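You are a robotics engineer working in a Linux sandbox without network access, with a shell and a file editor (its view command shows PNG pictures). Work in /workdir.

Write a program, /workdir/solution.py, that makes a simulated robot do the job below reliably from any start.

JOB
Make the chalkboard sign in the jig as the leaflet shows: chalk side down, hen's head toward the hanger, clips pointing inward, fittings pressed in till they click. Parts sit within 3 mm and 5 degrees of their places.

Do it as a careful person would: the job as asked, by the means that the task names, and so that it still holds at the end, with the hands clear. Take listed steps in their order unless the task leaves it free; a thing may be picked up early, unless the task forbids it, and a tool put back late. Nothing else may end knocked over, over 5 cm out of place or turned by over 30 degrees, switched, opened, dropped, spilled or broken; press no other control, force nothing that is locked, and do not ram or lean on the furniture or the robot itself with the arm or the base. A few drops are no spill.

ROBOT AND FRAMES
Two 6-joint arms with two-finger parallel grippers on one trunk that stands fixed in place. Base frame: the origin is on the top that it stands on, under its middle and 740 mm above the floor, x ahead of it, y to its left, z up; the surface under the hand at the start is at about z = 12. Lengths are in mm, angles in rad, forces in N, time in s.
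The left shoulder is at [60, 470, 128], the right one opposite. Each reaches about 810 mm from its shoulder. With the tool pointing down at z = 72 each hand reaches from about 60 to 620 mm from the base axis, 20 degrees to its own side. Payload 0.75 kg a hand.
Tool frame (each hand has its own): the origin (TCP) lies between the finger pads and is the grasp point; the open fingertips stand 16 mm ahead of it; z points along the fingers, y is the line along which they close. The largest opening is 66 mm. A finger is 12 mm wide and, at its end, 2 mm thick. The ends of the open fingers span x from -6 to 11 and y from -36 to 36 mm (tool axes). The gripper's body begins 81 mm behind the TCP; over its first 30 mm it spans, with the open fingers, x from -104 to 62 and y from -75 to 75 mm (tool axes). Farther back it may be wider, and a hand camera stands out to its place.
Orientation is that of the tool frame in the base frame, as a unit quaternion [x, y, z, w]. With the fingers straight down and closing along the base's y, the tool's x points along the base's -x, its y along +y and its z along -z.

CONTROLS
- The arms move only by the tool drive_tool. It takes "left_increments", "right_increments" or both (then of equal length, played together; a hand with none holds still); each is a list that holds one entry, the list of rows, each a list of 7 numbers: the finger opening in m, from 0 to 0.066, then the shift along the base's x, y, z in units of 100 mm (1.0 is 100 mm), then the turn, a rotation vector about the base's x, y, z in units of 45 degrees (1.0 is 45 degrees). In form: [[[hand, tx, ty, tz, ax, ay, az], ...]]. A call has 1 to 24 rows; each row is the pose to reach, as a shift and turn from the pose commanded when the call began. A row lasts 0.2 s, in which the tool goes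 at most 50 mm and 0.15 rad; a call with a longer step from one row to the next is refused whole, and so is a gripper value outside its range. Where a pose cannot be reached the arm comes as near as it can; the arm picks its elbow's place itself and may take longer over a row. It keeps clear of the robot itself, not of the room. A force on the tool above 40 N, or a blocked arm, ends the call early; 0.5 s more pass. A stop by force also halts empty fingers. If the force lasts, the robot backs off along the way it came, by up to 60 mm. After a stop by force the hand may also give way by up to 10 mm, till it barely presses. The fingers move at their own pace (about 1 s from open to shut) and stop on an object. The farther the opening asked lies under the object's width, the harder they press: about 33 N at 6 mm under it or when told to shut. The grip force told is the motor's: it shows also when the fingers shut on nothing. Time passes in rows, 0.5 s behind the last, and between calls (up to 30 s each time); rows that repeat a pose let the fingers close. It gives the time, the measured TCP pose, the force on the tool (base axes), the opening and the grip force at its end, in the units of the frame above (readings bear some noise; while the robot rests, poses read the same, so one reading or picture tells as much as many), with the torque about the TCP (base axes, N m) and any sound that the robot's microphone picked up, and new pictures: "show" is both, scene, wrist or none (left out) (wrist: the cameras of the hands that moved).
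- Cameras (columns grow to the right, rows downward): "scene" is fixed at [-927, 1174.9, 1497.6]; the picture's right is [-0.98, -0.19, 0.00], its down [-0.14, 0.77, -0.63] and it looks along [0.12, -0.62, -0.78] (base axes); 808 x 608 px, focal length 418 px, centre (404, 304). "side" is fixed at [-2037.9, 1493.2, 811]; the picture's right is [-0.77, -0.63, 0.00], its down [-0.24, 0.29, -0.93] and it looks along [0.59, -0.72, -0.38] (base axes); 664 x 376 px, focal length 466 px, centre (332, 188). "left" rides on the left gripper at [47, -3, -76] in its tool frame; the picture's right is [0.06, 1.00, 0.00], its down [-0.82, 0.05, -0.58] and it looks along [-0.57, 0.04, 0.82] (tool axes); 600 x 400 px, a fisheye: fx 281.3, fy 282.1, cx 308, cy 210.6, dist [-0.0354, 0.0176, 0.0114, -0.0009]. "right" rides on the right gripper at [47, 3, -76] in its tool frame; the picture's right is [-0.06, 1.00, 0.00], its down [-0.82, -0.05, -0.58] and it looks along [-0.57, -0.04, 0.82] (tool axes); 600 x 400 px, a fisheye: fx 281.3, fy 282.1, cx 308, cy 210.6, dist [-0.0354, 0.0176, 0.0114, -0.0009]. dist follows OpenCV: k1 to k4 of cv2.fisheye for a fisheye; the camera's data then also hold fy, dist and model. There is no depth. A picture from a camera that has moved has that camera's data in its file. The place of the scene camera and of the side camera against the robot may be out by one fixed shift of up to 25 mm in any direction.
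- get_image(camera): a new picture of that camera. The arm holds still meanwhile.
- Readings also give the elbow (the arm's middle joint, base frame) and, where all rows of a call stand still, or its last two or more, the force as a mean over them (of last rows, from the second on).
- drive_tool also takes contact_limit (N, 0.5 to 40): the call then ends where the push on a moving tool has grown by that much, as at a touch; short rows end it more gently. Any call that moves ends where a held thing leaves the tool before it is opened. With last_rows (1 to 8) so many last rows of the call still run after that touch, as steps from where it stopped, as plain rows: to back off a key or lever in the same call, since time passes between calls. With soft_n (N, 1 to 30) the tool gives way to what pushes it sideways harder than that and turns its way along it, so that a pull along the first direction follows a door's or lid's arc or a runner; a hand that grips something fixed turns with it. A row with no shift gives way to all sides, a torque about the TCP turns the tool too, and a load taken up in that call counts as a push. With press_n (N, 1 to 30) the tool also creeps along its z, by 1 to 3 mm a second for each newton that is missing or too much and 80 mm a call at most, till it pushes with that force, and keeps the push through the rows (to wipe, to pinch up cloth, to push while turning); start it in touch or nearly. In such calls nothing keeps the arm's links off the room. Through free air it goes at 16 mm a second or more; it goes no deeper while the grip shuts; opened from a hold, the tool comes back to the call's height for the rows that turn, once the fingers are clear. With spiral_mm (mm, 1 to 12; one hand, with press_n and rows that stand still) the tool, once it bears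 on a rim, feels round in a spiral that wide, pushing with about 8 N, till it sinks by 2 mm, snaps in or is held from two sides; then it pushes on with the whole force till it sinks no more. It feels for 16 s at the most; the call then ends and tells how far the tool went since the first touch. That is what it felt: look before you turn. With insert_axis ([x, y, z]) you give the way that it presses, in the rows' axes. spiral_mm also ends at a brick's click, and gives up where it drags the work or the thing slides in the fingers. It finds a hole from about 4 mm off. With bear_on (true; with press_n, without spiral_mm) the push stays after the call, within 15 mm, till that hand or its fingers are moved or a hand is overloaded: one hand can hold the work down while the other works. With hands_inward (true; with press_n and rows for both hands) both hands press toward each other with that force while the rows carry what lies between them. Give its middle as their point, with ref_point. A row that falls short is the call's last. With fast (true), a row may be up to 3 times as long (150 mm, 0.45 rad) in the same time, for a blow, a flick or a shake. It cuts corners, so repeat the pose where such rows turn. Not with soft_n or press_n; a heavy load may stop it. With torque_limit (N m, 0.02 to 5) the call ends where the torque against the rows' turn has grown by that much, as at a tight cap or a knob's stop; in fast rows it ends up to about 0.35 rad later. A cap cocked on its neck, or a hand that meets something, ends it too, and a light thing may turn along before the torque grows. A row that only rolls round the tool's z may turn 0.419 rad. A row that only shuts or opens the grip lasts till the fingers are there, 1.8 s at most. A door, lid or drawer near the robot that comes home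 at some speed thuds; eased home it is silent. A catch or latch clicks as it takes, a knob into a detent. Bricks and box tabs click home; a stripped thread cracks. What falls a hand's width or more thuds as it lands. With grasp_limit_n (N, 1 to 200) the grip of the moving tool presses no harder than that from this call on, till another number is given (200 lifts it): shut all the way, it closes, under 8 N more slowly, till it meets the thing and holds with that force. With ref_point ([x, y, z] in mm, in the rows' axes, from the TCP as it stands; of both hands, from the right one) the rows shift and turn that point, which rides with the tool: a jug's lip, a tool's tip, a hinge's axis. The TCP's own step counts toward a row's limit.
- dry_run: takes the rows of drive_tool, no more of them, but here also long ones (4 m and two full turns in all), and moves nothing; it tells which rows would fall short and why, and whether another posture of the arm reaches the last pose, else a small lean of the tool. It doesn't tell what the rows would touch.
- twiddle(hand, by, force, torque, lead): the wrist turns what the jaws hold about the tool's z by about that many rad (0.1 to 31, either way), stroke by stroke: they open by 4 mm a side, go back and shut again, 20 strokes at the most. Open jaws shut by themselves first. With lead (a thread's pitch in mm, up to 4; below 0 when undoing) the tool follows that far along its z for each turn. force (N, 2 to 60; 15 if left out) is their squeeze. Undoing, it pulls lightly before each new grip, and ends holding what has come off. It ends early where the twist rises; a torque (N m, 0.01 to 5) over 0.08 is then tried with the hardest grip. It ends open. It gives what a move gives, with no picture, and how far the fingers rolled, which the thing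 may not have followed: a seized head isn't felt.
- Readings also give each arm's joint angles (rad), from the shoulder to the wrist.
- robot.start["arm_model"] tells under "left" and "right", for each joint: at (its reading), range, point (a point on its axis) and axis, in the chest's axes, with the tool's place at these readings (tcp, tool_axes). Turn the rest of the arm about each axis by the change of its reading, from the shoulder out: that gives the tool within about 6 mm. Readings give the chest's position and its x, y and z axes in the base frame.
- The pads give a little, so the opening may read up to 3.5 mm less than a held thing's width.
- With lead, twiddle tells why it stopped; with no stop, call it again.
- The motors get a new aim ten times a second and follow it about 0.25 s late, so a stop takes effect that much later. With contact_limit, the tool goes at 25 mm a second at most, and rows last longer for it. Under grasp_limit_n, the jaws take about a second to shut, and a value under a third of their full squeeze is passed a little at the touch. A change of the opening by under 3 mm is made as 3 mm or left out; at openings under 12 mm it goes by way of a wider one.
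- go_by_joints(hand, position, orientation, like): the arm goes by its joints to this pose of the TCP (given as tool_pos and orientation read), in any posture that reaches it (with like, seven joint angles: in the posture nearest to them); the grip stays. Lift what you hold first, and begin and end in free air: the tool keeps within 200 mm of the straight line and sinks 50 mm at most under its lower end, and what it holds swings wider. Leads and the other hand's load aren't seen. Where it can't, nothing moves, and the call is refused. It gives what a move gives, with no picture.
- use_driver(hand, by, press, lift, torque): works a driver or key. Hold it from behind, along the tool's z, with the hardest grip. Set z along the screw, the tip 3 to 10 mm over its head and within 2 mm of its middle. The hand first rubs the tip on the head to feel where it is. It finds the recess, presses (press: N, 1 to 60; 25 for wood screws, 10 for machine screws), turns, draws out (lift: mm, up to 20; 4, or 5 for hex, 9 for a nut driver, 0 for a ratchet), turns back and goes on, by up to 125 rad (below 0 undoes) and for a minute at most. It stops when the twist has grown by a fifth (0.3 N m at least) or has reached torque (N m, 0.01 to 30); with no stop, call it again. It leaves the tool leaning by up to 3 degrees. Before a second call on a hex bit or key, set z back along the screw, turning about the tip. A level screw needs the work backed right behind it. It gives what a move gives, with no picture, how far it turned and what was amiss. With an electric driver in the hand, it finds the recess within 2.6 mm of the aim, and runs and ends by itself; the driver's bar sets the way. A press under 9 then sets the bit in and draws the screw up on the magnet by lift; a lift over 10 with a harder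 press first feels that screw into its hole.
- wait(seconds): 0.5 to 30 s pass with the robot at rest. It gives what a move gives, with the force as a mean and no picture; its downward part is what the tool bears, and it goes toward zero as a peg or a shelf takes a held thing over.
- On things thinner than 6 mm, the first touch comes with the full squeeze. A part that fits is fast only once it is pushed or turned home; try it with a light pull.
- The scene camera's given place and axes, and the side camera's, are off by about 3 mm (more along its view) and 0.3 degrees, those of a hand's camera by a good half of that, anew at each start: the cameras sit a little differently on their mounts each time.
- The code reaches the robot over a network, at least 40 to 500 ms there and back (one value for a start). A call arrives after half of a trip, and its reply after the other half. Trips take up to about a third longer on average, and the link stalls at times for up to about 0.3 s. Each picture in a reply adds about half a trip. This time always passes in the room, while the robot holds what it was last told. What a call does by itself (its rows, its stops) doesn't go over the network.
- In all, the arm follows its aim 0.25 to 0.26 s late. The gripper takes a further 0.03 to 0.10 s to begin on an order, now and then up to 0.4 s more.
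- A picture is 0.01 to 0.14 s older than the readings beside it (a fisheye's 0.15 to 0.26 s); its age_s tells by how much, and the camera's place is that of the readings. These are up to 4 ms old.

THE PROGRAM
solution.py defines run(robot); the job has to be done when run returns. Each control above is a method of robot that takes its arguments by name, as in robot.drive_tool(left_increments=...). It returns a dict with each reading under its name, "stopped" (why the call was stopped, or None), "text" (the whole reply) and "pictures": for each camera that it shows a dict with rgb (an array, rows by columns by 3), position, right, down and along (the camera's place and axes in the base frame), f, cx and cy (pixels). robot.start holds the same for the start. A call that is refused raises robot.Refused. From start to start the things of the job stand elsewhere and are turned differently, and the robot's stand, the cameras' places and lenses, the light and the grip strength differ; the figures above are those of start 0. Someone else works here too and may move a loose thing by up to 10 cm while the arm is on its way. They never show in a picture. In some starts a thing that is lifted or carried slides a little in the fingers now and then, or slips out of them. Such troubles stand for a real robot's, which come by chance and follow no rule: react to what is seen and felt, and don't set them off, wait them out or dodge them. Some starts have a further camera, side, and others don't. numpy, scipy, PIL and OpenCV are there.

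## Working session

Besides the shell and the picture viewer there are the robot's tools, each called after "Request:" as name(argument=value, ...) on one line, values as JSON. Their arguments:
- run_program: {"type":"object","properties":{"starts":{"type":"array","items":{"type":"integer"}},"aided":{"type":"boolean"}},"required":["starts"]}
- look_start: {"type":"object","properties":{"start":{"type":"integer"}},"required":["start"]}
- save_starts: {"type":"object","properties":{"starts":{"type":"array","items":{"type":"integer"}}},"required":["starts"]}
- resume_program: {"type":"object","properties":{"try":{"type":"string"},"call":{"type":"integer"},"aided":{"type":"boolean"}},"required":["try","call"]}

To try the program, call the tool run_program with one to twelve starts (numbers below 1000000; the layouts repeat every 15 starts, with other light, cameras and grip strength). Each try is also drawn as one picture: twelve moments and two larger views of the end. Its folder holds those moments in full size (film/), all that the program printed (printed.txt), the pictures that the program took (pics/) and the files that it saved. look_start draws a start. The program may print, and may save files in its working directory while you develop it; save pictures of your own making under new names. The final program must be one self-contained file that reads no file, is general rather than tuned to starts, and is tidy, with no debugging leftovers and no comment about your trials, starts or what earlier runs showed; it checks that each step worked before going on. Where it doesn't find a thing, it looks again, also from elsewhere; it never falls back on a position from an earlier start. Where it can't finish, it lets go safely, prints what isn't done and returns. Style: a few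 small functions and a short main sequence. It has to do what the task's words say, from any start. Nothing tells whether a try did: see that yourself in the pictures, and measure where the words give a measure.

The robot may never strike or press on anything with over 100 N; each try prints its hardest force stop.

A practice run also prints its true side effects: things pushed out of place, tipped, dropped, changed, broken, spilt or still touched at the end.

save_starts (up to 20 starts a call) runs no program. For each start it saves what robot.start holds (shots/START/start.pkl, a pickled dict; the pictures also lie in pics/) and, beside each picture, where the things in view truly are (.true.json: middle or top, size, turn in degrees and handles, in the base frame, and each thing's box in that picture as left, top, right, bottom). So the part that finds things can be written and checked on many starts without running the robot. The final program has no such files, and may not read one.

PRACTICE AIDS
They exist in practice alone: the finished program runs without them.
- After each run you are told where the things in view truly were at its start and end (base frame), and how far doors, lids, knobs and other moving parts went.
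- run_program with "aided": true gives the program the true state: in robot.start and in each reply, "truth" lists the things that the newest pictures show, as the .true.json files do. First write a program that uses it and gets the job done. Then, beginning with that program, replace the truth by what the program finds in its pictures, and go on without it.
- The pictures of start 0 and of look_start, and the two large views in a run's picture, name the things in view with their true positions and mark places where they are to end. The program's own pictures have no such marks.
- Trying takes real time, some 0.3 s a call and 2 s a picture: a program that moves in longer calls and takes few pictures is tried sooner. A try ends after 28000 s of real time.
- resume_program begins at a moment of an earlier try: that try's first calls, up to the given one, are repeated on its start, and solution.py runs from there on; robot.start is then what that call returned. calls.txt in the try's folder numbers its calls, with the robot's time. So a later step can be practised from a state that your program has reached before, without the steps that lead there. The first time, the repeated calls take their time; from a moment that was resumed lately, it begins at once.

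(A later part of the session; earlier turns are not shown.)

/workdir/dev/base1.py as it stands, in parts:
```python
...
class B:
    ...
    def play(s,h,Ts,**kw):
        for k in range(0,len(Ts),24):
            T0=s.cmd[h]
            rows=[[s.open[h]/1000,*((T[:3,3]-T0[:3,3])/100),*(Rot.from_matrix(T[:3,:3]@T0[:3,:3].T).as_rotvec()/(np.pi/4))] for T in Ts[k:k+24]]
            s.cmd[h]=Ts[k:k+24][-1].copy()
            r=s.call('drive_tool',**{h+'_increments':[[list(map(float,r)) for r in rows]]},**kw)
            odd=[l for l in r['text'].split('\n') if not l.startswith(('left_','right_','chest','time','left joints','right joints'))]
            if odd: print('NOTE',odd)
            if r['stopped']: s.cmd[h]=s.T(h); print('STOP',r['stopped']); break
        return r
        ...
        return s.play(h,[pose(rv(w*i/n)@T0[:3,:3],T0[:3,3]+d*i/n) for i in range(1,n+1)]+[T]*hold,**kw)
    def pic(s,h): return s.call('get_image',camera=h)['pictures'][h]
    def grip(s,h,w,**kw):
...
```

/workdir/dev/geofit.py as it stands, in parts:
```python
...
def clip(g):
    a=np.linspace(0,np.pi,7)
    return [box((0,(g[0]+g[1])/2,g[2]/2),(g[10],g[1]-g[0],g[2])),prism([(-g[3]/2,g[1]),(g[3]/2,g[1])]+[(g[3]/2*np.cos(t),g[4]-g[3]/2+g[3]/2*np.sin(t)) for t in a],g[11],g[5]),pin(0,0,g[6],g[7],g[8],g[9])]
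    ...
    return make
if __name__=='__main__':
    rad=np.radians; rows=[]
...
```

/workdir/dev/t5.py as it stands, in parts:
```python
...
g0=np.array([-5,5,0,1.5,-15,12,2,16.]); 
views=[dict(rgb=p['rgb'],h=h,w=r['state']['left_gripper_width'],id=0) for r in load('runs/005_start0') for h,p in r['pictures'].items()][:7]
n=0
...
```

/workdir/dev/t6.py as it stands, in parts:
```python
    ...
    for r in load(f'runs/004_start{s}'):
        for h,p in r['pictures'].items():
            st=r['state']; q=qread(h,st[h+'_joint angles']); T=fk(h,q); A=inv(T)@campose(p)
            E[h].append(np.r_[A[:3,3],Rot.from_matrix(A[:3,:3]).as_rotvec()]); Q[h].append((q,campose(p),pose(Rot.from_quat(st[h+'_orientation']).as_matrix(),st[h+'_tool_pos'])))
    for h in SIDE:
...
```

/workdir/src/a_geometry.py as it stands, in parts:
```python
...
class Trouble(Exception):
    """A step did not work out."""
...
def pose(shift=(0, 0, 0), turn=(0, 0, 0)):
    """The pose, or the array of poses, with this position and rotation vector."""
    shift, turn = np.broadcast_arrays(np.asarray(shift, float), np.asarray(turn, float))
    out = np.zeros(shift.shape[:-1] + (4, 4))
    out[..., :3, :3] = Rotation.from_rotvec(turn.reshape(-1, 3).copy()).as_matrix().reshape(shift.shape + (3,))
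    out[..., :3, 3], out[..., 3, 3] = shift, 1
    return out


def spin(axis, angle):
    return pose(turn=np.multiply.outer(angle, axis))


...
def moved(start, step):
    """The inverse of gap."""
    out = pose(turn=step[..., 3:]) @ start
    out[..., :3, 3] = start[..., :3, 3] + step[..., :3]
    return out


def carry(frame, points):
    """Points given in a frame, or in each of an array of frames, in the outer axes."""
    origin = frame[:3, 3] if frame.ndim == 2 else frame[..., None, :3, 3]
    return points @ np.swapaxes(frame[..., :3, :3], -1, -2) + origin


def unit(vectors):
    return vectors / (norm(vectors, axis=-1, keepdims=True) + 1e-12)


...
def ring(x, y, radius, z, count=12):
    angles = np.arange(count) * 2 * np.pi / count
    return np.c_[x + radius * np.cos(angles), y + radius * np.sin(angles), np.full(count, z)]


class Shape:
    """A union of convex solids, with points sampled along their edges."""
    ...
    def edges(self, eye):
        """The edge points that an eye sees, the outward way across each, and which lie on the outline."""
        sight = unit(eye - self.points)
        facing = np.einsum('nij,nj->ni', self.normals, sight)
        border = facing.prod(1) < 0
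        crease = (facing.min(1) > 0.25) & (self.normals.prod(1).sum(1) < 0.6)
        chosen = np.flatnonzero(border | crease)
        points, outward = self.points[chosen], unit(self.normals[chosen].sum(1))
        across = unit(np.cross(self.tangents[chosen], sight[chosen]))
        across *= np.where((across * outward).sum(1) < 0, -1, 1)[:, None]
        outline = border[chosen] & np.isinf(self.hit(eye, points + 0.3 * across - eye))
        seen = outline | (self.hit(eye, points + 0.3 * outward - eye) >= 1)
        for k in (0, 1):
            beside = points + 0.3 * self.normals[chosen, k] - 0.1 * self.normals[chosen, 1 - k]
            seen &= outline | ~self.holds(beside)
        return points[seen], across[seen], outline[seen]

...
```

```bash
cd /workdir && cat > src/b_parts.py <<'E'
# ---------------------------------------------------------------- the kit and the bench

PLATE_TOP, RAIL_TOP = 12, 34


def jig_blocks():
    def block(x, y, dx, dy, height):
        top = PLATE_TOP + height
        return np.vstack([box((x - dx, x + dx), (y - dy, y + dy), (PLATE_TOP, top - 2.6)),
                          box((x - dx + 2.1, x + dx - 2.1), (y - dy + 2.1, y + dy - 2.1), [top])])
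    corner = (111.6, 109.6, 6.3, 19.7, 10.5), (79.7, 141.5, 19.7, 6.3, 10.5), (56.3, 86.2, 9.8, 9.8, 14.2)
    return [block(a * x, b * y, *size) for a, b in product((1, -1), repeat=2) for x, y, *size in corner]


def rail_solids(half):
    profiles = [(0, 22), (31.7, 22), (31.7, 3.8), (26, 0), (4, 0), (0, 4)], [(31.7, 17.5), (38, 17.5), (38, 8), (31.7, 3.8)]
    return [np.array([(end * (half - d), d - 19, z) for d, z in profile for end in (1, -1)]) for profile in profiles]


def pin(x):
    return np.vstack([ring(x, 0, 3, 0), ring(x, 0, 3, -8), ring(x, 0, 1.85, -10)])


def joiner_solids():
    return [solid for end in (1, -1) for solid in (
        np.vstack([box([0], (-5.5, 5.5), (0, 11)), box([19 * end], (-8.5, 8.5), (0, 11))]), pin(12 * end))]


def clip_solids():
    tongue = np.vstack([box((-5.5, 5.5), [8], (0, 3)), ring(0, 18.5, 5.5, 0), ring(0, 18.5, 5.5, 3)])
    return [box((-7, 7), (-8, 8), (0, 13)), tongue, pin(0)]


def hanger_solids():
    ends = [solid for end in (1, -1) for solid in (box((14.5 * end, 27.5 * end), (-6.5, 6.5), (0, 11)), pin(21 * end))]
    return ends + [box((-14.5, 14.5), (-4, 4), (6, 11))]


class Kind:
    """What a sort of thing looks like."""

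    def __init__(self, name, solids, colour=None, step=6):
        self.name, self.shape, self.colour = name, Shape(solids, step), colour


BLOCKS = Kind('jig', jig_blocks(), 'green', 4)
PLATE = Kind('jig plate', [box((-118, 118), (-148, 148), (0, PLATE_TOP))])
TRAY = Kind('tray', [box((-85, 85), (-125, 125), (0, 16))], 'wood')
STAND = Kind('stand', [box((-20, 20), (-110, 110), (0, 26))], 'wood')
RACK = Kind('rack', [box((-45, 45), (-100, 100), (0, 26)), box((-41, 41), (-88, 88), (0, 148))], 'wood')
POST = Kind('post', [box((-25, 25), (-25, 25), (0, 26)), box((-10, 10), (-10, 10), (0, 160))], 'wood')
LEAFLET = Kind('leaflet', [np.vstack([box((0, 3), (-210, 210), [0]), box((124, 127), (-210, 210), [265])])], 'paper')
BOARD = Kind('chalkboard', [box((-72, 72), (-102, 102), (-2, 2))], 'dark')
LONG_RAIL = Kind('long rail', rail_solids(134.5), 'red', 4)
SHORT_RAIL = Kind('short rail', rail_solids(104.5), 'red', 4)
HANGER_RAIL = Kind('hanger rail', rail_solids(104.5), 'red', 4)
JOINER = Kind('joiner', joiner_solids(), 'wood', 1.5)
CLIP = Kind('clip', clip_solids(), 'dark', 1.5)
HANGER = Kind('hanger', hanger_solids(), 'brass', 1.5)
TRUNK = Kind('trunk', [np.vstack([ring(0, 0, r, 0), ring(0, 0, r, top)]) for r, top in ((48, 20), (26, 900))], step=10)
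ARM_BASE = Kind('arm base', [np.vstack([ring(0, 0, r, 0), ring(0, 0, r, top)]) for r, top in ((110, 12), (75, 150))])


class Thing:
    def __init__(self, kind, place):
        self.kind, self.place = kind, place

    @property
    def middle(self):
        return carry(self.place, self.kind.shape.middle)


E
cat > src/c_room.py <<'E'
# ---------------------------------------------------------------- what is in the way

class Relief:
    """Height maps of the things on the table, grown by several margins."""
    MARGINS = 1, 3, 7, 13, 22
    CORNER, SIZE = np.array([-250, -950]), (1150, 1900)

    def __init__(self, things):
        slabs = []
        for thing in things:
            shape = thing.kind.shape
            for number, corners in enumerate(shape.solids):
                points = carry(thing.place, np.vstack([corners, shape.points[shape.owner == number]]))
                for top in np.arange(points[:, 2].max(), points[:, 2].min(), -20):
                    cells = points[points[:, 2] > top - 26, :2] - self.CORNER
                    slabs.append((top, cv2.convexHull(np.rint(cells[:, ::-1]).astype(np.int32))))
        self.maps = np.empty((len(self.MARGINS),) + self.SIZE, np.int16)
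        for heights, margin in zip(self.maps, self.MARGINS):
            heights[:] = margin if margin > 3 else 0
            for top, outline in sorted(slabs, key=lambda slab: slab[0]):
                cv2.fillConvexPoly(heights, outline, top + margin)
                cv2.polylines(heights, [outline], True, top + margin, 2 * margin)

    def over(self, points, level):
        """How far the lowest of the points lies over one of the maps."""
        cells = np.clip(np.rint(points[..., :2] - self.CORNER), 0, np.subtract(self.SIZE, 1)).astype(int)
        return (points[..., 2] - self.maps[level][cells[..., 0], cells[..., 1]]).min(-1)


E
cat > src/d_camera.py <<'E'
# ---------------------------------------------------------------- pictures

class Lens:
    """A fisheye lens."""

    def __init__(self, picture):
        self.focal, self.centre = np.array([picture['f'], picture['fy']]), np.array([picture['cx'], picture['cy']])
        self.angles = np.linspace(0, 2, 2000)
        self.radii = self.angles * np.polyval([*picture['dist'][::-1], 1], self.angles ** 2)
        self.all_rays = self.rays(np.dstack(np.indices(picture['rgb'].shape[:2])[::-1]))

    def project(self, points):
        across = np.hypot(points[..., 0], points[..., 1]) + 1e-9
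        radius = np.interp(np.arctan2(across, points[..., 2]), self.angles, self.radii)
        return points[..., :2] * (radius / across)[..., None] * self.focal + self.centre

    def rays(self, pixels):
        flat = (pixels - self.centre) / self.focal
        angle = np.interp(norm(flat, axis=-1, keepdims=True), self.radii, self.angles)
        return np.concatenate([unit(flat) * np.sin(angle), np.cos(angle)], -1)


def sample(image, pixels):
    return cv2.remap(image, pixels.astype(np.float32), None, cv2.INTER_LINEAR)


def ramp(value, zero, one):
    return np.clip((value - zero) / (one - zero), 0, 1)


def grown(mask, pixels):
    return cv2.dilate(mask.astype(np.uint8), cv2.getStructuringElement(cv2.MORPH_ELLIPSE, (2 * pixels + 1,) * 2)) > 0


class View:
    """A picture from a hand camera."""

    def __init__(self, arm, picture):
        self.arm, self.lens, self.opening = arm, arm.lens, arm.width
        told = pose(picture['position'])
        told[:3, :3] = np.c_[picture['right'], picture['down'], picture['along']]
        self.joints = solve(inv(arm.shoulder) @ told @ inv(arm.mount))[0]
        self.camera = arm.tool(self.joints) @ arm.camera
        self.rgb = cv2.GaussianBlur(picture['rgb'].astype(np.float32), (0, 0), 0.6)
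        fingers = self.cover(finger_solids(self.opening), arm.tool(self.joints))
        self.free = ~grown(fingers, 4) & (self.lens.all_rays[..., 2] > 0.52)
        self.colours = {}

    def project(self, points):
        return self.lens.project(carry(inv(self.camera), points))

    def onto(self, pixels, height):
        """Where these pixels lie on a level plane."""
        rays = self.lens.rays(pixels) @ self.camera[:3, :3].T
        return self.camera[:3, 3] + rays * (height - self.camera[2, 3]) / np.minimum(rays[..., 2:], -1e-3)

    def cover(self, clouds, place):
        """The pixels covered by convex clouds of points."""
        mask = np.zeros(self.rgb.shape[:2], np.uint8)
        for cloud in clouds:
            pixels = np.rint(16 * self.project(carry(place, cloud))).astype(np.int32)
            cv2.fillConvexPoly(mask, cv2.convexHull(pixels), 1, shift=4)
        return mask > 0

    def colour(self, name):
        """How well each pixel suits a material, from 0 to 1."""
        if name not in self.colours:
            red, green, blue = np.log(self.rgb + 5).transpose(2, 0, 1)
            self.colours[name] = {'green': lambda: ramp(green - red, 0.1, 0.25),
                                  'finger': lambda: ramp(self.rgb.max(2), 110, 70)}[name]()
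        return self.colours[name]

    def blobs(self, mask, least):
        _, _, stats, middles = cv2.connectedComponentsWithStats(mask.astype(np.uint8))
        return middles[1:][stats[1:, cv2.CC_STAT_AREA] >= least]


def match_edges(kind, place, view, reach, usable):
    """For the edge points of a thing: the point, the edge found near it in the picture, its normal, its weight."""
    points, across, outline = kind.shape.edges((inv(place) @ view.camera)[:3, 3])
    pixels = view.project(carry(place, points))
    normals = unit(view.project(carry(place, points + 0.2 * across)) - pixels)
    steps = np.arange(-reach - 2, reach + 2.01, 0.5)
    lines = pixels[:, None] + normals[:, None] * steps[:, None]
    rgb, colour = sample(view.rgb, lines), sample(view.colour(kind.colour), lines)
    shown = sample(usable.astype(np.float32), lines)[:, 4:-4] > 0.99
    contrast = norm(rgb[:, 4:-2] - rgb[:, 2:-4], axis=2)
    before, peak, after = contrast[:, :-2], contrast[:, 1:-1], contrast[:, 2:]
    suits = colour[:, :-8] * np.where(outline[:, None], 1 - 0.6 * colour[:, 8:], 0.5 * colour[:, 8:])
    merit = peak / (peak + 12) * (peak > 5) * (peak >= before) * (peak >= after) * suits * shown
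    best = np.arange(len(points)), (merit * np.exp(-0.5 * (steps[4:-4] / reach) ** 2)).argmax(1)
    offset = steps[4:-4][best[1]] + 0.25 * (before - after)[best] / np.minimum((before + after - 2 * peak)[best], -1e-3)
    found = pixels + normals * np.clip(offset, -reach, reach)[:, None]
    keep = shown[:, len(steps) // 2 - 4]
    return points[keep], found[keep], normals[keep], merit[best][keep]


def fit(kind, guess, views, spread, reaches=(6, 4, 2.5, 1.5), usable=None):
    """Draws a guessed pose onto the edges in the views. Gives the pose, the share of edges met and its information."""
    place, prior = guess, np.diag(1 / np.square(spread))
    nudges = np.vstack([np.zeros(6), 1e-4 * np.eye(6)])
    for reach in reaches:
        matches = [match_edges(kind, place, view, reach, usable(view) if usable else view.free) for view in views]
        merit = np.concatenate([match[3] for match in matches])
        for _ in range(4):
            near = moved(place, nudges)
            errors = np.hstack([((view.project(carry(near, points)) - found) * normals).sum(-1)
                                for view, (points, found, normals, _) in zip(views, matches)])
            slopes = (errors[1:] - errors[0]) / 1e-4
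            weighted = slopes * merit / (1 + (4 * errors[0] / reach) ** 2)
            information = weighted @ slopes.T
            place = moved(place, -np.linalg.solve(information + prior, weighted @ errors[0] + prior @ gap(guess, place)))
    return place, np.sum((merit > 0.08) * np.exp(-errors[0] ** 2)) / (len(merit) + 10), information


E
cat > src/e_arm.py <<'E'
# ---------------------------------------------------------------- the arms

LINKS = pose([(0, 0, 0), (0, 0, 0), (59.55, 0, 300), (0, 0, 200), (0, 0, 100), (0, 0, 200)])
AXES = Z, Y, Y, Z, Y, Z
LOWEST, HIGHEST = np.array([[-2.2, -1.2, 0.66, -2.7, 0.3, -2.92], [2.2, 1.15, 2.75, 2.7, 2.05, 2.92]])
PLAY = np.array([2, 10, 7, 4, 4.5, 2]) / 1000
DOWN = spin(Y, np.pi)
FINGERTIP = np.array([3, 0, 16])
FINGER = np.array([(-72, -26, 19, 4, 26), (-50, -27, 25, 4, 28), (-30, -23, 17, 3, 22),
                   (-12, -11.9, 13.7, 2.8, 14), (16, -1.8, 8.2, 0, 1.75)])
HAND = np.vstack([box((-30, -6, 17), np.linspace(-76, 76, 11), (-73, -95)), box((40, 62), (-18, 0, 18), (-73, -92)),
                  box(np.linspace(-115, -45, 6), (-22, 0, 22), (-97, -135)),
                  *(ring(0, 0, 40, z, 8) for z in range(-225, -105, 23))])
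SLEEVE = np.vstack([ring(0, 0, 35, z, 6) for z in range(0, 300, 25)])
MOUNTS = {'left': pose((46.45, -2.7, -75.2), (-0.4905, -0.4617, 1.4587)),
          'right': pose((46.5, 2.6, -76.6), (-0.469, -0.498, 1.5747))}


def frames(joints):
    """The poses of an arm's links from its shoulder."""
    out = [np.eye(4)]
    for number, (link, axis) in enumerate(zip(LINKS, AXES)):
        out.append(out[-1] @ link @ spin(axis, joints[..., number]))
    return out[1:]


def solve(tool):
    """The joint angles for a pose of the tool from the shoulder, and whether the arm is long enough."""
    upper, crook = np.hypot(300, 59.55), np.arctan2(59.55, 300)
    x, y, z = np.moveaxis(tool[..., :3, 3] - 200 * tool[..., :3, 2], -1, 0)
    cosine = (x * x + y * y + z * z - upper ** 2 - 300 ** 2) / (600 * upper)
    waist, bend = np.arctan2(y, x), np.arccos(np.clip(cosine, -1, 1))
    lean = np.arctan2(np.hypot(x, y), z) - np.arctan2(300 * np.sin(bend), upper + 300 * np.cos(bend))
    wrist = spin(Y, -lean - bend) @ spin(Z, -waist) @ tool
    return np.stack([waist, lean - crook, bend + crook, np.arctan2(wrist[..., 1, 2], wrist[..., 0, 2]),
                     np.arccos(np.clip(wrist[..., 2, 2], -1, 1)),
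                     np.arctan2(wrist[..., 2, 1], -wrist[..., 2, 0])], -1), cosine < 1


def finger_points(opening, depths):
    """Points round both fingers at these depths along the tool, as [finger, point, xyz]."""
    out = []
    for z in depths:
        x0, x1, y0, y1 = (np.interp(z, FINGER[:, 0], column) for column in FINGER.T[1:])
        out += [box(np.linspace(x0, x1, 3), (opening / 2 + y0, opening / 2 + y1), [z])]
    return np.vstack(out) * np.array([[(1, 1, 1)], [(1, -1, 1)]])


def finger_solids(opening):
    depths = np.r_[np.linspace(-72, -12, 9), 2, 16]
    return [solid for pair in zip(depths, depths[1:]) for solid in finger_points(opening, pair)]


class Arm:
    """One arm. Its poses are true ones: the errors of its readings are fitted and taken out."""
    ERROR_SIZES = np.r_[0.008, 0.008, 0.015, 0.05, 0.05, 0.05, 8, 8, 8, 0.015, 0.015, 0.015, 2, 2, 4, 0.005, 0.005, 0.005]

    def __init__(self, cell, name, side):
        self.cell, self.name, self.side = cell, name, side
        self.shoulder, self.mount = pose((60, 470 * side, 128)), MOUNTS[name]
        self.lens = Lens(cell.readings['pictures'][name])
        self.lag, self.opening, self.load, self.hold = np.zeros(6), 66, None, None
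        self.set_errors(np.zeros(18))

    def set_errors(self, errors):
        self.errors, scaled = errors, errors * self.ERROR_SIZES
        self.offsets, self.base, self.camera = scaled[:6], moved(self.shoulder, scaled[6:12]), moved(self.mount, scaled[12:])

    def read(self, what):
        return self.cell.readings[f'{self.name}_{what}']

    @property
    def width(self):
        return self.read('gripper_width')

    @property
    def joints(self):
        told = pose(self.read('tool_pos'), Rotation.from_quat(self.read('orientation')).as_rotvec())
        return solve(inv(self.shoulder) @ told)[0]

    def tool(self, joints=None):
        return self.base @ frames((self.joints if joints is None else joints) + self.offsets)[-1]

    def reach(self, tools):
        """The joint readings at these poses, and which of them are well within the arm's range."""
        joints = solve(inv(self.base) @ tools)[0] - self.offsets
        return joints, np.all((joints > LOWEST) & (joints < HIGHEST), -1)

    def room(self, joints, relief, opening, load=None):
        """How freely the arm stands at each of these postures: 0 not at all, 1 barely, 2 well, 3 amply."""
        links = frames(joints + self.offsets)
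        tips = finger_points(opening, (16, 11, 6, 0, -8, -18)).reshape(-1, 3)
        tips = carry(self.base @ links[5], tips if load is None else np.vstack([tips, load]))
        hand = np.vstack([HAND, *finger_points(opening, (-30, -44, -58))])
        body = np.concatenate([carry(self.base @ links[5], hand), carry(self.base @ links[2], SLEEVE),
                               carry(self.base @ links[1], SLEEVE[42:])], -2)
        return sum((relief.over(tips, level) > 0) & (relief.over(body, level + 2) > 0) for level in range(3))

    def play(self, path, **options):
        """Drives through postures, a row each, leading every joint by as much as its friction holds it back."""
        self.cell.heard = ''
        for first in range(0, len(path), 24):
            last = self.joints
            start, aims = frames(last + self.lag)[-1], []
            for joints in path[first:first + 24]:
                self.lag = np.where(abs(joints - last) > 0.0015, np.sign(joints - last) * PLAY, self.lag)
                aims.append(joints + self.lag)
                last = joints
            steps = gap(start, frames(np.array(aims))[-1]) / np.repeat([100, 45 * DEG], 3)
            if self.drive(steps, **options):
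                return False
        return True

    def drive(self, steps, **options):
        """One call of the robot's drive; gives why it stopped early, if it did."""
        rows = np.c_[np.full(len(steps), self.opening / 1000), steps].tolist()
        self.cell.readings = self.cell.robot.drive_tool(**{f'{self.name}_increments': [rows]}, **options)
        self.cell.heard += self.cell.readings['text']
        return self.cell.readings['stopped']

    def paced(self, path, stride):
        """Thins a dense path of postures to rows of at most this length."""
        tools = self.tool(path)
        steps = gap(tools[:-1], tools[1:])
        rows = np.r_[0, np.maximum(norm(steps[:, :3], axis=1) / stride, norm(steps[:, 3:], axis=1) / 0.1).cumsum()]
        marks = np.linspace(0, rows[-1], int(rows[-1]) + 2)[1:]
        return np.array([np.interp(np.r_[marks, marks[-1]], rows, joint) for joint in path.T]).T

    def glide(self, goal, stride=12, **options):
        """Moves the tool along a straight line; tells whether it got there unhindered."""
        start = self.tool()
        line = moved(start, np.linspace(0, 1, 20)[:, None] * gap(start, goal))
        return self.play(self.paced(self.reach(line)[0], stride), **options)

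    def settle(self, goal, within=0.8):
        """Takes out what the soft joints have left over."""
        for _ in range(5):
            error = gap(self.tool(), goal)
            if norm(error[:3]) < within and norm(error[3:]) < within * DEG:
                break
            self.glide(goal)

    def raised(self, joints, height):
        tool = pose(height * Z) @ frames(joints)[-1]
        wrist = tool[:3, 3] - 200 * tool[:3, 2]
        tool[:2, 3] -= unit(wrist[:2]) * max(0, norm(wrist[:2]) - np.sqrt(max(1e4, 588 ** 2 - wrist[2] ** 2)))
        return np.clip(solve(tool)[0], LOWEST - 0.05, HIGHEST + 0.05) if height else joints

    def travel(self, goal):
        """Moves the tool to a pose by the shortest of several ways that keeps clear of everything."""
        relief, start, end = self.cell.relief(), self.joints, self.reach(goal)[0]
        load = carry(self.hold, self.load.kind.shape.points[::5]) if self.load else None
        lifts, home = (0, 30, 70, 130, 200, 280), self.reach(self.rest)[0]
        ways = [np.array([start, self.raised(start, a), self.raised(end, b), end]) for a, b in product(lifts, lifts)]
        ways += [np.insert(way, 2, np.c_[way[1:3, 0], [home[1:5]] * 2, way[1:3, 5]], 0) for way in ways]
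        best, best_lack = None, np.inf
        for way in sorted(ways, key=lambda way: norm(np.diff(way, axis=0) * (5, 5, 4, 2, 2, 0.5), axis=1).sum()):
            path = self.paced(np.vstack([np.linspace(a, b, 30) for a, b in zip(way, way[1:])]), 8)
            lack = np.array([1000, 10, 1, 0])[self.room(path, relief, self.width, load)].sum()
            if lack < best_lack:
                best, best_lack = np.vstack([start, path]), lack
            if lack == 0:
                break
        if not self.play(self.paced(best, 26)):
            raise Trouble(f'the {self.name} arm was stopped on its way')

    @property
    def rest(self):
        return pose((330, 500 * self.side, 250)) @ DOWN

    def grip(self, opening, **options):
        self.opening = opening
        self.drive(np.zeros((2, 6)), **options)

    def look(self):
        return View(self, self.cell.robot.get_image(camera=self.name)['pictures'][self.name])


class Cell:
    """The robot and all that is known of its table."""

    def __init__(self, robot):
        self.robot, self.readings, self.heard = robot, robot.start, ''
        self.arms = Arm(self, 'left', 1), Arm(self, 'right', -1)
        self.things = [Thing(TRUNK, pose())] + [Thing(ARM_BASE, pose((60, 470 * arm.side, 0))) for arm in self.arms]
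        self.jig, self.views = None, []

    def relief(self, without=None):
        loads = [arm.load for arm in self.arms]
        return Relief([thing for thing in self.things if thing is not without and thing not in loads])

    def use(self, arm):
        """Takes the other arm out of this one's way."""
        for other in self.arms:
            if other is not arm and norm(gap(other.tool(), other.rest)[:3]) > 40:
                other.travel(other.rest)
        return arm


E
cat > src/f_survey.py <<'E'
# ---------------------------------------------------------------- looking round

LEANS = np.array([(0, 0, 0)] + [(lean * np.cos(a), lean * np.sin(a), 0)
                                for lean in (0.3, 0.6) for a in np.arange(8) * 45 * DEG])
ATTITUDES = (pose(turn=LEANS)[:, None] @ spin(Z, np.arange(12) * 30 * DEG) @ DOWN).reshape(-1, 4, 4)
UNSEEN = Kind('unseen things', [box((120, 480), (-900, 900), (0, 150)), box((520, 800), (-900, 900), (0, 270))], step=40)


def viewpoints(arm, point, distance, relief):
    """Tool poses from which the hand's camera sees a point past the fingers, and the joint angles there."""
    tools = ATTITUDES.copy()
    tools[:, :3, 3] = point - tools[:, :3, :3] @ (arm.camera[:3, 3] + distance * unit(np.array([-0.25, 0, 1])))
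    joints, good = arm.reach(tools)
    tools, joints = tools[good], joints[good]
    sight = point + 8 * Z + np.linspace(0.1, 1, 40)[:, None] * ((tools @ arm.camera)[:, None, :3, 3] - point)
    good = (arm.room(joints, relief, arm.width) == 3) & (relief.over(sight, 1) > 0)
    return tools[good], joints[good]


def sweep(cell, arm, height):
    """Pictures of the arm's side of the table from high up."""
    cell.use(arm)
    for radius, roll, bearings in ((260, 0, (-20, 15, 50, 80)), (400, 0, (60, 35, 10, -15)), (340, 150, (0, 35, 70))):
        for bearing in bearings:
            ahead = pose((60, 470 * arm.side, height)) @ spin(Z, -arm.side * bearing * DEG) @ pose(radius * X)
            arm.travel(ahead @ spin(Z, arm.side * roll * DEG) @ DOWN)
            cell.views.append(arm.look())


def sight_jig(view):
    """The jig's pose as one picture has it, and the information on that pose; None if too little of it shows."""
    blocks = np.array([solid.mean(0) for solid in BLOCKS.shape.solids])
    pixels = view.blobs((view.colour('green') > 0.5) & view.free, 25)
    if len(pixels) < 5:
        return None
    seen = view.onto(pixels, blocks[0, 2])
    turns = spin(Z, np.arange(-40, 41, 4) * DEG)
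    places = np.repeat(turns, len(seen) * len(blocks), 0)
    places[:, :3, 3] = (seen[:, None] - carry(turns, blocks)[:, None]).reshape(-1, 3)
    distances = norm(seen[:, None] - carry(places, blocks)[:, None], axis=-1)
    best = np.exp(-distances.min(2) ** 2 / 200).sum(1).argmax()
    met = distances[best].min(1) < 18
    if met.sum() < 5:
        return None
    pairs, spread = blocks[distances[best].argmin(1)[met]], np.repeat([30, 0.1], 3)
    step = least_squares(lambda x: np.r_[(view.project(carry(moved(places[best], x), pairs)) - pixels[met]).ravel(),
                                         x / spread], np.zeros(6), loss='soft_l1').x
    place, share, information = fit(BLOCKS, moved(places[best], step), [view], spread)
    return (view, inv(view.camera) @ place, information) if share > 0.4 else None


def sight_fingers(arm, views):
    """Where the camera sits on the hand, from the fingertips in its pictures."""
    tips = Kind('fingertips', list(finger_points(views[0].opening, (-12, 16))), 'finger', 1.5)
    found = []
    for view in views:
        tool = arm.tool(view.joints)
        near_tips = grown(view.cover(finger_points(view.opening, (0, 16)), tool), 14)
        place, share, _ = fit(tips, tool, [view], np.repeat([5, 1e-4], 3), (12, 8, 5, 3, 2), lambda _: near_tips)
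        found.append((inv(place) @ view.camera)[:3, 3])
    return np.median(found, 0)


def calibrate(cell, sightings):
    """Fits the jig's pose and both arms' errors to the sightings of the jig."""
    cameras = [sight_fingers(arm, [view for view in cell.views if view.arm is arm][-7:]) for arm in cell.arms]
    floor = np.diag(np.repeat([0.5, 0.002], 3) ** 2)
    groups = []
    for arm in cell.arms:
        own = [(view.joints, local, np.linalg.cholesky(inv(inv(information) + floor)).T)
               for view, local, information in sightings if view.arm is arm]
        groups.append([np.array(column) for column in zip(*own)])

    def misfit(x):
        cell.jig, out = pose((*x[36:38], 0), x[38] * Z), [x[:36]]
        for arm, errors, camera, (joints, local, weights) in zip(cell.arms, x[:36].reshape(2, 18), cameras, groups):
            arm.set_errors(errors)
            out += [np.einsum('nij,nj->ni', weights, gap(cell.jig, arm.tool(joints) @ arm.camera @ local)).ravel(),
                    (arm.camera[:3, 3] - camera) / 0.2]
        return np.concatenate(out)

    middle = np.median([(view.camera @ local)[:2, 3] for view, local, _ in sightings], 0)
    sol = least_squares(misfit, np.r_[cell.arms[0].errors, cell.arms[1].errors, middle, 0], loss='soft_l1', f_scale=2)
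    misfit(sol.x)
    debug('calibrate', len(sightings), np.sqrt(np.mean(sol.fun[36:] ** 2)), sol.x[36:], cameras, sol.x[:36])
    for view in cell.views:
        view.camera = view.arm.tool(view.joints) @ view.arm.camera


def circle_jig(cell, arm, count, distances):
    """Looks at the jig from postures that differ as much as they can from those used so far."""
    relief = cell.relief()
    aims = carry(cell.jig, box((-40, 40), (-50, 50), [20]))
    tools, joints = (np.concatenate(column) for column in zip(*(
        viewpoints(arm, aim, distance, relief) for aim, distance in product(aims, distances))))
    used, chosen = [view.joints for view in cell.views if view.arm is arm], []
    for _ in range(count):
        chosen.append(norm((joints[:, None] - used) * (2, 2, 2, 2, 2, 0.7), axis=2).min(1).argmax())
        used.append(joints[chosen[-1]])
    for index in sorted(chosen, key=lambda index: joints[index, 5]):
        cell.use(arm).travel(tools[index])
        cell.views.append(arm.look())
    return cell.views[-count:]


E
cat > dev/build.py <<'E'
import glob,re,sys
src=''.join(open(f).read() for f in sorted(glob.glob('/workdir/src/*.py'))).rstrip()+'\n'
open('/workdir/dev/main.py','w').write(src+"\n\ndef debug(*a, **k):\n    pass\n")
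E
cat > dev/harness.py <<'E'
import sys, pickle, time, json, glob, os, copy
sys.path.insert(0,'/workdir/dev')
import numpy as np, cv2
cv2.setNumThreads(1)
import main as M
from main import *
np.set_printoptions(linewidth=220,suppress=True,precision=2)
PLAIN=('left_','right_','chest','time','left joints','right joints')
def fmt(a):
    if isinstance(a,np.ndarray) and a.shape==(4,4): return '<%s %s>'%(a[:3,3].round(1),np.degrees(Rotation.from_matrix(a[:3,:3]).as_euler('ZYX')).round(1))
    if isinstance(a,(float,np.floating)): return '%.2f'%a
    if isinstance(a,(list,tuple)): return '('+' '.join(map(fmt,a))+')'
    return str(a)
class Rec:
    def __init__(s,robot):
        import warnings; warnings.simplefilter('ignore')
        s.r=robot; s.start=robot.start; s.Refused=robot.Refused; s.n=0; s.f=open('log.pkl','wb'); s.t=open('dbg.txt','w'); s.t0=time.time(); s.last=robot.start
        M.debug=s.debug
    def debug(s,*a): s.t.write('[%d %.0fs/%.0f] '%(s.n,time.time()-s.t0,time.process_time())+' '.join(map(fmt,a))+'\n'); s.t.flush()
    def __getattr__(s,name):
        def call(**kw):
            s.n+=1
            r=getattr(s.r,name)(**kw)
            if 'time' in r: s.last=r
            rec={k:v for k,v in r.items() if k!='pictures'}; rec['call']=(name,kw); rec['n']=s.n
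            pickle.dump(rec,s.f); s.f.flush()
            odd=[l for l in r['text'].split('\n') if not l.startswith(PLAIN)]
            if odd and name!='get_image': s.debug('NOTE',' | '.join(odd))
            if name=='get_image':
                for p in r['pictures'].values(): p['n']=s.n
            return r
        return call
_vi=M.View.__init__
def _init(self,arm,picture): _vi(self,arm,picture); self.raw=cv2.imencode('.png',picture['rgb'])[1]; self.n=picture.get('n')
M.View.__init__=_init
M.View.__getstate__=lambda v:{k:getattr(v,k) for k in('arm','opening','joints','camera','raw','n')}
M.Lens.__getstate__=lambda v:{}
M.Cell.__getstate__=lambda c:{**c.__dict__,'robot':None,'readings':{k:v for k,v in c.readings.items() if k!='pictures'}}
def _kind(name): return next(v for v in vars(M).values() if isinstance(v,M.Kind) and v.name==name)
M.Kind.__reduce__=lambda k:(_kind,(k.name,))
PIC=dict(f=281.3,fy=282.1,cx=308.0,cy=210.6,dist=np.array([-0.0354,0.0176,0.0114,-0.0009]),rgb=np.zeros((400,600,3),np.uint8))
LENS=None
def revive(v):
    a=v.arm; cam=v.camera; T=a.shoulder@frames(v.joints)[-1]@a.mount; key=a.name+'_gripper_width'; w=a.cell.readings[key]; a.cell.readings[key]=v.opening
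    _vi(v,a,dict(rgb=cv2.imdecode(v.raw,-1),position=T[:3,3],right=T[:3,0],down=T[:3,1],along=T[:3,2])); a.cell.readings[key]=w; v.camera=cam; return v
def dump(name,cell,**extra): pickle.dump((cell,extra),open(name+'.pkl','wb'))
def restore(path,robot=None,views=True):
    global LENS
    cell,extra=pickle.load(open(path,'rb')); LENS=LENS or M.Lens(PIC)
    for a in cell.arms: a.lens=LENS
    if views:
        for v in cell.views: revive(v)
    if robot: cell.robot=robot; cell.readings=robot.start
    return cell,extra
def startno(): return int(os.getcwd().split('start')[-1].split('_')[0])
def truth(s):
    th={}
    for f in glob.glob(f'/workdir/shots/{s%15}/pics/*.true.json'):
        for t in json.load(open(f))['things']: th[(t['name'],tuple(t['centre']))]=t
    return list(th.values())
def trueJ(s): return np.array({0:(350,130,0),6:(350,130,0),3:(300,30,0),14:(300,30,0),8:(300,180,0)}.get(s%15,(350,30,0)),float)
def save(f,im): cv2.imwrite(f,np.ascontiguousarray(im[...,::-1]) if im.ndim==3 else im)
def grid(ims,c):
    ims=list(ims)+[np.zeros_like(ims[0])]*(-len(ims)%c); return np.vstack([np.hstack(ims[i:i+c]) for i in range(0,len(ims),c)])
def draw(v,things=(),z=1,at=None,half=50,gamma=.8,outline=False):
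    A=np.array([[z,0,z/2-.5],[0,z,z/2-.5]],float); size=(int(600*z),int(400*z))
    if at is not None: c=v.project(at); A[:,2]=z*(half-c); size=(int(2*half*z),)*2
    im=cv2.warpAffine(cv2.imdecode(v.raw,-1),A,size,flags=cv2.INTER_CUBIC); im=(255*(im/255)**gamma).astype(np.uint8)
    for t in things:
        P,_,o=t.kind.shape.edges((inv(t.place)@v.camera)[:3,3])
        for u,oo in zip(v.project(carry(t.place,P))*z+A[:,2],o):
            if oo or not outline: cv2.circle(im,(int(round(u[0])),int(round(u[1]))),0 if z<3 else 1,(0,255,255) if oo else (255,0,255),-1)
    return im
E
cat > solution.py <<'E'
import sys; sys.path.insert(0,'/workdir/dev')
from harness import *
def run(robot):
    r=Rec(robot); cell=Cell(r); s=startno(); D=r.debug
    unseen=Thing(UNSEEN,pose()); cell.things.append(unseen)
    for arm in cell.arms: sweep(cell,arm,235)
    S=[x for x in map(sight_jig,cell.views) if x]; dump('a',cell); calibrate(cell,S)
    for arm in cell.arms[::-1]: S+=[x for x in map(sight_jig,circle_jig(cell,arm,5,(290,340))) if x]
    calibrate(cell,S); dump('b',cell)
    print('done',time.time()-r.t0,time.process_time())
E
python3 dev/build.py && cat > dev/fake.py <<'E'
from harness import *
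class Fake:
    class Refused(Exception): pass
    def __init__(s,n=0):
        s.start=pickle.load(open(f'/workdir/shots/{n}/start.pkl','rb')); s.st=dict(s.start)
    def drive_tool(s,**kw):
        for h in('left','right'):
            if h+'_increments' in kw:
                R=np.array(kw[h+'_increments'][0]); T0=pose(s.st[h+'_tool_pos'],Rotation.from_quat(s.st[h+'_orientation']).as_rotvec())
                Ts=np.concatenate([[T0],moved(T0,R[:,1:]*np.repeat([100,45*DEG],3))]); g=gap(Ts[:-1],Ts[1:])
                assert norm(g[:,:3],axis=1).max()<50 and norm(g[:,3:],axis=1).max()<.15 and len(R)<=24,g
                s.st[h+'_tool_pos']=Ts[-1][:3,3]; s.st[h+'_orientation']=Rotation.from_matrix(Ts[-1][:3,:3]).as_quat()
                print(h,len(R),fmt(Ts[-1]),Ts[:,2,3].min().round(),Ts[:,2,3].max().round())
        s.st['text']='time'; return dict(s.st)
    def get_image(s,camera): return dict(text='',pictures={camera:dict(s.start['pictures'][camera])})
if __name__=='__main__':
    os.makedirs('/tmp/x_start0',exist_ok=True); os.chdir('/tmp/x_start0'); sys.path.insert(0,'/workdir'); import solution; solution.run(Fake()); print(open('dbg.txt').read())
E
python3 dev/fake.py 2>&1 | tail -50
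```

```text
right 21 <[ 328.4 -500.4  250.6] [-180.     0.4 -180. ]> 237.0 268.0
left 16 <[301.8 558.6 235.5] [-160.     0.2  180. ]> 217.0 238.0
left 8 <[311.1 403.2 235. ] [ 164.8    0.  -180. ]> 235.0 235.0
left 8 <[227.7 272.2 235. ] [ 130.    0. -180.]> 235.0 235.0
left 7 <[106.2 214.7 235. ] [ 100.    0. -180.]> 235.0 235.0
left 9 <[262.4 120.4 232.6] [120.2  -0.6 180. ]> 233.0 242.0
left 8 <[384.  243.9 238.8] [145.    0.3 180. ]> 233.0 239.0
left 8 <[457.7 398.6 231.3] [ 170.    -0.3 -180. ]> 231.0 239.0
left 8 <[441.5 572.9 238.8] [-165.     0.3  180. ]> 231.0 239.0
left 24 <[401.8 469.4 234.5] [ -30.    -0.3 -179.8]> 234.0 239.0
left 1 <[398.2 471.4 235. ] [-30.    0.4 179.7]> 234.0 235.0
left 10 <[338.7 275.7 235. ] [ -65.2    0.  -180. ]> 235.0 235.0
left 10 <[177.6 152.1 235. ] [-100.    0. -180.]> 235.0 235.0
left 17 <[328.4 497.3 249.3] [-179.8   -0.2 -179.9]> 235.0 249.0
right 5 <[ 304.3 -558.5  234.9] [159.8   0.  179.9]> 235.0 251.0
right 8 <[ 311.1 -402.6  235. ] [-164.8   -0.  -180. ]> 235.0 235.0
right 8 <[ 227.4 -271.8  235. ] [-130.   -0.  180.]> 235.0 235.0
right 7 <[ 105.8 -214.5  235. ] [-100.    0.  180.]> 235.0 235.0
right 9 <[ 262.2 -121.3  232.6] [-120.2   -0.9 -180. ]> 233.0 242.0
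right 8 <[ 385.5 -242.9  238.8] [-145.     0.9 -180. ]> 233.0 239.0
right 8 <[ 458.  -399.3  231.2] [-170.    -0.3  180. ]> 231.0 239.0
right 8 <[ 441.5 -573.7  238.9] [ 165.     0.3 -180. ]> 231.0 239.0
right 24 <[ 400.1 -468.9  234.4] [ 30.2  -0.8 179.8]> 234.0 239.0
right 1 <[ 403.1 -470.8  232.4] [  30.     0.9 -179.8]> 232.0 234.0
right 10 <[ 334.3 -276.9  237.6] [ 65.   -0.3 179.8]> 232.0 238.0
right 9 <[ 179.6 -147.1  232.5] [ 100.     0.3 -179.8]> 232.0 238.0
Traceback (most recent call last):
  File "/workdir/dev/fake.py", line 17, in <module>
    os.makedirs('/tmp/x_start0',exist_ok=True); os.chdir('/tmp/x_start0'); sys.path.insert(0,'/workdir'); import solution; solution.run(Fake()); print(open('dbg.txt').read())
                                                                                                                           ~~~~~~~~~~~~^^^^^^^^
  File "/workdir/solution.py", line 8, in run
    for arm in cell.arms[::-1]: S+=[x for x in map(sight_jig,circle_jig(cell,arm,5,(290,340))) if x]
                                                             ~~~~~~~~~~^^^^^^^^^^^^^^^^^^^^^^
  File "/workdir/dev/main.py", line 630, in circle_jig
    chosen.append(norm((joints[:, None] - used) * (2, 2, 2, 2, 2, 0.7), axis=2).min(1).argmax())
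                  ~~~~~~~~~~~~~~~~~~~~~~~~~~~~~~~~~~~~~~~~~~~~~~~~~~~~~~~~~~~~~~~~~~~~~~~~~~~^^
ValueError: attempt to get argmax of an empty sequence
```

Request:
run_program(starts=[0,3,8])

```text
start 0: the program crashed; ended at 88 s after 48 calls; force stops 0; side effects: none; picture: runs/007_start0/film.png
truly, at the start (base frame, mm): long rail middle [203.0, 437.0, 11.0], turned 91.0 degrees; short rail middle [560.0, 490.0, 11.0], turned -105.0 degrees; long rail middle [345.0, 469.0, 11.0], turned -78.0 degrees; hanger rail middle [465.0, 405.0, 11.0], turned -87.0 degrees; hen chalkboard middle [475.0, -185.0, 78.0], turned -90.0 degrees; bow tie joiner middle [168.0, 118.0, 11.0], turned 172.0 degrees; bow tie joiner middle [201.0, -307.0, 11.0], turned 153.0 degrees; bow tie joiner middle [102.0, -245.0, 11.0], turned 71.0 degrees; bow tie joiner middle [393.0, -370.0, 11.0], turned 75.0 degrees; retaining clip middle [170.0, -176.0, 7.0], turned 88.0 degrees; retaining clip middle [427.0, -246.0, 7.0], turned -25.0 degrees; retaining clip middle [425.0, -169.0, 7.0], turned -53.0 degrees; retaining clip middle [600.0, -115.0, 7.0], turned 79.0 degrees; picture hanger middle [491.0, -48.0, 11.0], turned -172.0 degrees; leaflet middle [634.0, 130.0, 133.0], turned -90.0 degrees; orange pumpkin slat middle [305.0, -413.0, 78.0], turned 0.0 degrees
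truly, at the end (base frame, mm): long rail middle [203.0, 437.0, 11.0], turned 91.0 degrees; short rail middle [560.0, 490.0, 11.0], turned -105.0 degrees; long rail middle [345.0, 469.0, 11.0], turned -78.0 degrees; hanger rail middle [465.0, 405.0, 11.0], turned -87.0 degrees; hen chalkboard middle [475.0, -185.0, 78.0], turned -90.0 degrees; bow tie joiner middle [168.0, 118.0, 11.0], turned 172.0 degrees; bow tie joiner middle [201.0, -307.0, 11.0], turned 153.0 degrees; bow tie joiner middle [102.0, -245.0, 11.0], turned 71.0 degrees; retaining clip middle [170.0, -176.0, 7.0], turned 88.0 degrees; retaining clip middle [425.0, -169.0, 7.0], turned -53.0 degrees; picture hanger middle [491.0, -48.0, 11.0], turned -172.0 degrees; orange pumpkin slat middle [305.0, -413.0, 78.0], turned 0.0 degrees; cream pumpkin slat middle [305.0, -454.0, 78.0], turned 0.0 degrees; orange pumpkin slat middle [305.0, -495.0, 78.0], turned 0.0 degrees; cream pumpkin slat middle [305.0, -536.0, 78.0], turned 0.0 degrees
Traceback (most recent call last):
  File "solution.py", line 8, in run
    for arm in cell.arms[::-1]: S+=[x for x in map(sight_jig,circle_jig(cell,arm,5,(290,340))) if x]
                                                             ~~~~~~~~~~^^^^^^^^^^^^^^^^^^^^^^
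  File "/workdir/dev/main.py", line 630, in circle_jig
    chosen.append(norm((joints[:, None] - used) * (2, 2, 2, 2, 2, 0.7), axis=2).min(1).argmax())
                  ~~~~~~~~~~~~~~~~~~~~~~~~~~~~~~~~~~~~~~~~~~~~~~~~~~~~~~~~~~~~~~~~~~~~~~~~~~~^^
ValueError: attempt to get argmax of an empty sequence

start 3: the program crashed; ended at 77 s after 48 calls; force stops 0; side effects: none; picture: runs/007_start3/film.png
truly, at the start (base frame, mm): long rail middle [46.0, 234.0, 11.0], turned 57.0 degrees; short rail middle [237.0, 401.0, 11.0], turned 86.0 degrees; long rail middle [331.0, 379.0, 11.0], turned -89.0 degrees; hanger rail middle [507.0, 340.0, 11.0], turned 12.0 degrees; hen chalkboard middle [425.0, -285.0, 78.0], turned -90.0 degrees; bow tie joiner middle [340.0, -142.0, 15.0], turned -114.0 degrees; bow tie joiner middle [90.0, -300.0, 11.0], turned 42.0 degrees; bow tie joiner middle [472.0, -324.0, 11.0], turned -29.0 degrees; bow tie joiner middle [132.0, -20.0, 11.0], turned -140.0 degrees; retaining clip middle [562.0, -263.0, 7.0], turned -76.0 degrees; retaining clip middle [366.0, -365.0, 7.0], turned -156.0 degrees; retaining clip middle [490.0, -202.0, 7.0], turned 81.0 degrees; retaining clip middle [155.0, -350.0, 7.0], turned 76.0 degrees; picture hanger middle [64.0, -208.0, 11.0], turned -39.0 degrees; leaflet middle [566.0, 44.0, 133.0], turned -87.0 degrees; orange pumpkin slat middle [255.0, -520.0, 78.0], turned 0.0 degrees
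truly, at the end (base frame, mm): long rail middle [46.0, 234.0, 11.0], turned 57.0 degrees; short rail middle [237.0, 401.0, 11.0], turned 86.0 degrees; long rail middle [331.0, 379.0, 11.0], turned -89.0 degrees; hanger rail middle [507.0, 340.0, 11.0], turned 12.0 degrees; hen chalkboard middle [425.0, -285.0, 78.0], turned -90.0 degrees; bow tie joiner middle [340.0, -142.0, 15.0], turned -114.0 degrees; bow tie joiner middle [90.0, -300.0, 11.0], turned 42.0 degrees; bow tie joiner middle [472.0, -324.0, 11.0], turned -29.0 degrees; bow tie joiner middle [132.0, -20.0, 11.0], turned -140.0 degrees; retaining clip middle [562.0, -263.0, 7.0], turned -76.0 degrees; retaining clip middle [366.0, -365.0, 7.0], turned -156.0 degrees; retaining clip middle [490.0, -202.0, 7.0], turned 81.0 degrees; retaining clip middle [155.0, -350.0, 7.0], turned 76.0 degrees; picture hanger middle [64.0, -208.0, 11.0], turned -39.0 degrees; leaflet middle [484.0, 815.0, 133.0], turned -90.0 degrees; gift crate middle [160.0, 765.0, 23.0], turned -90.0 degrees
Traceback (most recent call last):
  File "solution.py", line 8, in run
    for arm in cell.arms[::-1]: S+=[x for x in map(sight_jig,circle_jig(cell,arm,5,(290,340))) if x]
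                                                             ~~~~~~~~~~^^^^^^^^^^^^^^^^^^^^^^
  File "/workdir/dev/main.py", line 630, in circle_jig
    chosen.append(norm((joints[:, None] - used) * (2, 2, 2, 2, 2, 0.7), axis=2).min(1).argmax())
                  ~~~~~~~~~~~~~~~~~~~~~~~~~~~~~~~~~~~~~~~~~~~~~~~~~~~~~~~~~~~~~~~~~~~~~~~~~~~^^
ValueError: attempt to get argmax of an empty sequence

start 8: the program crashed; ended at 65 s after 48 calls; force stops 0; side effects: none; picture: runs/007_start8/film.png
truly, at the start (base frame, mm): long rail middle [205.0, 519.0, 11.0], turned -88.0 degrees; short rail middle [359.0, 516.0, 11.0], turned -98.0 degrees; long rail middle [511.0, 547.0, 11.0], turned -61.0 degrees; hanger rail middle [6.0, 249.0, 11.0], turned 66.0 degrees; hen chalkboard middle [425.0, -135.0, 78.0], turned -90.0 degrees; bow tie joiner middle [51.0, -115.0, 11.0], turned -102.0 degrees; bow tie joiner middle [154.0, 18.0, 11.0], turned -21.0 degrees; bow tie joiner middle [386.0, -25.0, 11.0], turned 86.0 degrees; bow tie joiner middle [64.0, -331.0, 11.0], turned -10.0 degrees; retaining clip middle [122.0, 175.0, 7.0], turned -95.0 degrees; retaining clip middle [87.0, 124.0, 7.0], turned 5.0 degrees; retaining clip middle [420.0, -296.0, 7.0], turned -169.0 degrees; retaining clip middle [380.0, -169.0, 7.0], turned 4.0 degrees; picture hanger middle [503.0, -247.0, 11.0], turned -145.0 degrees; threaded post middle [375.0, -500.0, 83.0], turned -90.0 degrees; orange pumpkin slat middle [256.0, -451.0, 78.0], turned 0.0 degrees
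truly, at the end (base frame, mm): long rail middle [205.0, 519.0, 11.0], turned -88.0 degrees; short rail middle [359.0, 516.0, 11.0], turned -98.0 degrees; long rail middle [511.0, 547.0, 11.0], turned -61.0 degrees; hanger rail middle [6.0, 249.0, 11.0], turned 66.0 degrees; hen chalkboard middle [425.0, -135.0, 78.0], turned -90.0 degrees; bow tie joiner middle [51.0, -115.0, 11.0], turned -102.0 degrees; bow tie joiner middle [154.0, 18.0, 11.0], turned -21.0 degrees; bow tie joiner middle [386.0, -25.0, 11.0], turned 86.0 degrees; bow tie joiner middle [64.0, -331.0, 11.0], turned -10.0 degrees; retaining clip middle [122.0, 175.0, 7.0], turned -95.0 degrees; retaining clip middle [87.0, 124.0, 7.0], turned 5.0 degrees; retaining clip middle [380.0, -169.0, 7.0], turned 4.0 degrees; orange pumpkin slat middle [255.0, -363.0, 78.0], turned 0.0 degrees; cream pumpkin slat middle [255.0, -404.0, 78.0], turned 0.0 degrees; orange pumpkin slat middle [256.0, -451.0, 78.0], turned 0.0 degrees; cream pumpkin slat middle [255.0, -486.0, 78.0], turned 0.0 degrees
Traceback (most recent call last):
  File "solution.py", line 8, in run
    for arm in cell.arms[::-1]: S+=[x for x in map(sight_jig,circle_jig(cell,arm,5,(290,340))) if x]
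                                                             ~~~~~~~~~~^^^^^^^^^^^^^^^^^^^^^^
  File "/workdir/dev/main.py", line 630, in circle_jig
    chosen.append(norm((joints[:, None] - used) * (2, 2, 2, 2, 2, 0.7), axis=2).min(1).argmax())
                  ~~~~~~~~~~~~~~~~~~~~~~~~~~~~~~~~~~~~~~~~~~~~~~~~~~~~~~~~~~~~~~~~~~~~~~~~~~~^^
ValueError: attempt to get argmax of an empty sequence
```

```bash
cd /workdir && cat runs/007_start*/dbg.txt; cat > dev/t7.py <<'E'
from harness import *
cell,_=restore('runs/007_start0/a.pkl')
S=[x for x in map(sight_jig,cell.views) if x]; calibrate(cell,S); print([cell.views.index(x[0]) for x in S])
ims=[]
for v in cell.views[11:]+cell.views[2:3]:
    im=draw(v,[Thing(BLOCKS,cell.jig)]+cell.things[:3]); e=grown(v.free,1)&~v.free; im[e]=(255,255,0); ims.append(cv2.resize(im,None,fx=.7,fy=.7,interpolation=cv2.INTER_AREA)[::-1,::-1])
save('v/a.png',grid(ims,4))
E
python3 dev/t7.py
```

```text
[48 112s/4] calibrate 12 0.35 [355.84 128.92  -0.  ] ([ 47.56  -1.95 -80.17] [ 46.29   2.34 -74.81]) [ 0.1  -0.67 -0.41 -0.39 -0.67 -1.4  -0.26  0.06 -0.31 -0.05  0.24  0.19  0.56  0.39 -1.24 -0.61 -0.33 -0.37 -0.37 -0.05 -0.11  0.84 -0.28  0.34  0.26 -0.06 -0.05  0.26  0.21 -0.72 -0.1  -0.13  0.45 -0.09 -0.18  0.03]
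[48 99s/4] calibrate 11 0.47 [303.34  28.27  -0.  ] ([ 45.29  -3.82 -75.81] [ 47.55   2.91 -76.84]) [ 0.15  0.69 -0.39 -0.39 -0.3   0.79  0.13 -0.13 -0.41 -0.26 -0.4   0.28 -0.56 -0.53 -0.15  0.37 -0.07 -0.26 -0.01 -0.03 -0.29 -0.36  0.    0.68 -0.13  0.13 -0.25 -0.01  0.08 -0.01  0.53  0.17 -0.06 -0.73 -0.26 -0.06]
[48 96s/3] calibrate 10 0.51 [301.52 184.14   0.01] ([ 46.78  -2.83 -78.13] [ 45.83   1.01 -76.54]) [-0.28  0.05 -0.65  1.26  0.04 -0.12 -0.41 -0.18 -0.37  0.34 -0.03 -0.54  0.16 -0.03 -0.73 -0.14  0.03 -0.36 -0.08 -0.12 -0.18  0.66 -0.1   0.55  0.41  0.18  0.27  0.17  0.35 -0.14 -0.33 -0.79  0.01 -0.03 -0.02  0.06]
[1, 2, 3, 4, 5, 6, 8, 9, 10, 13, 14, 15]
```

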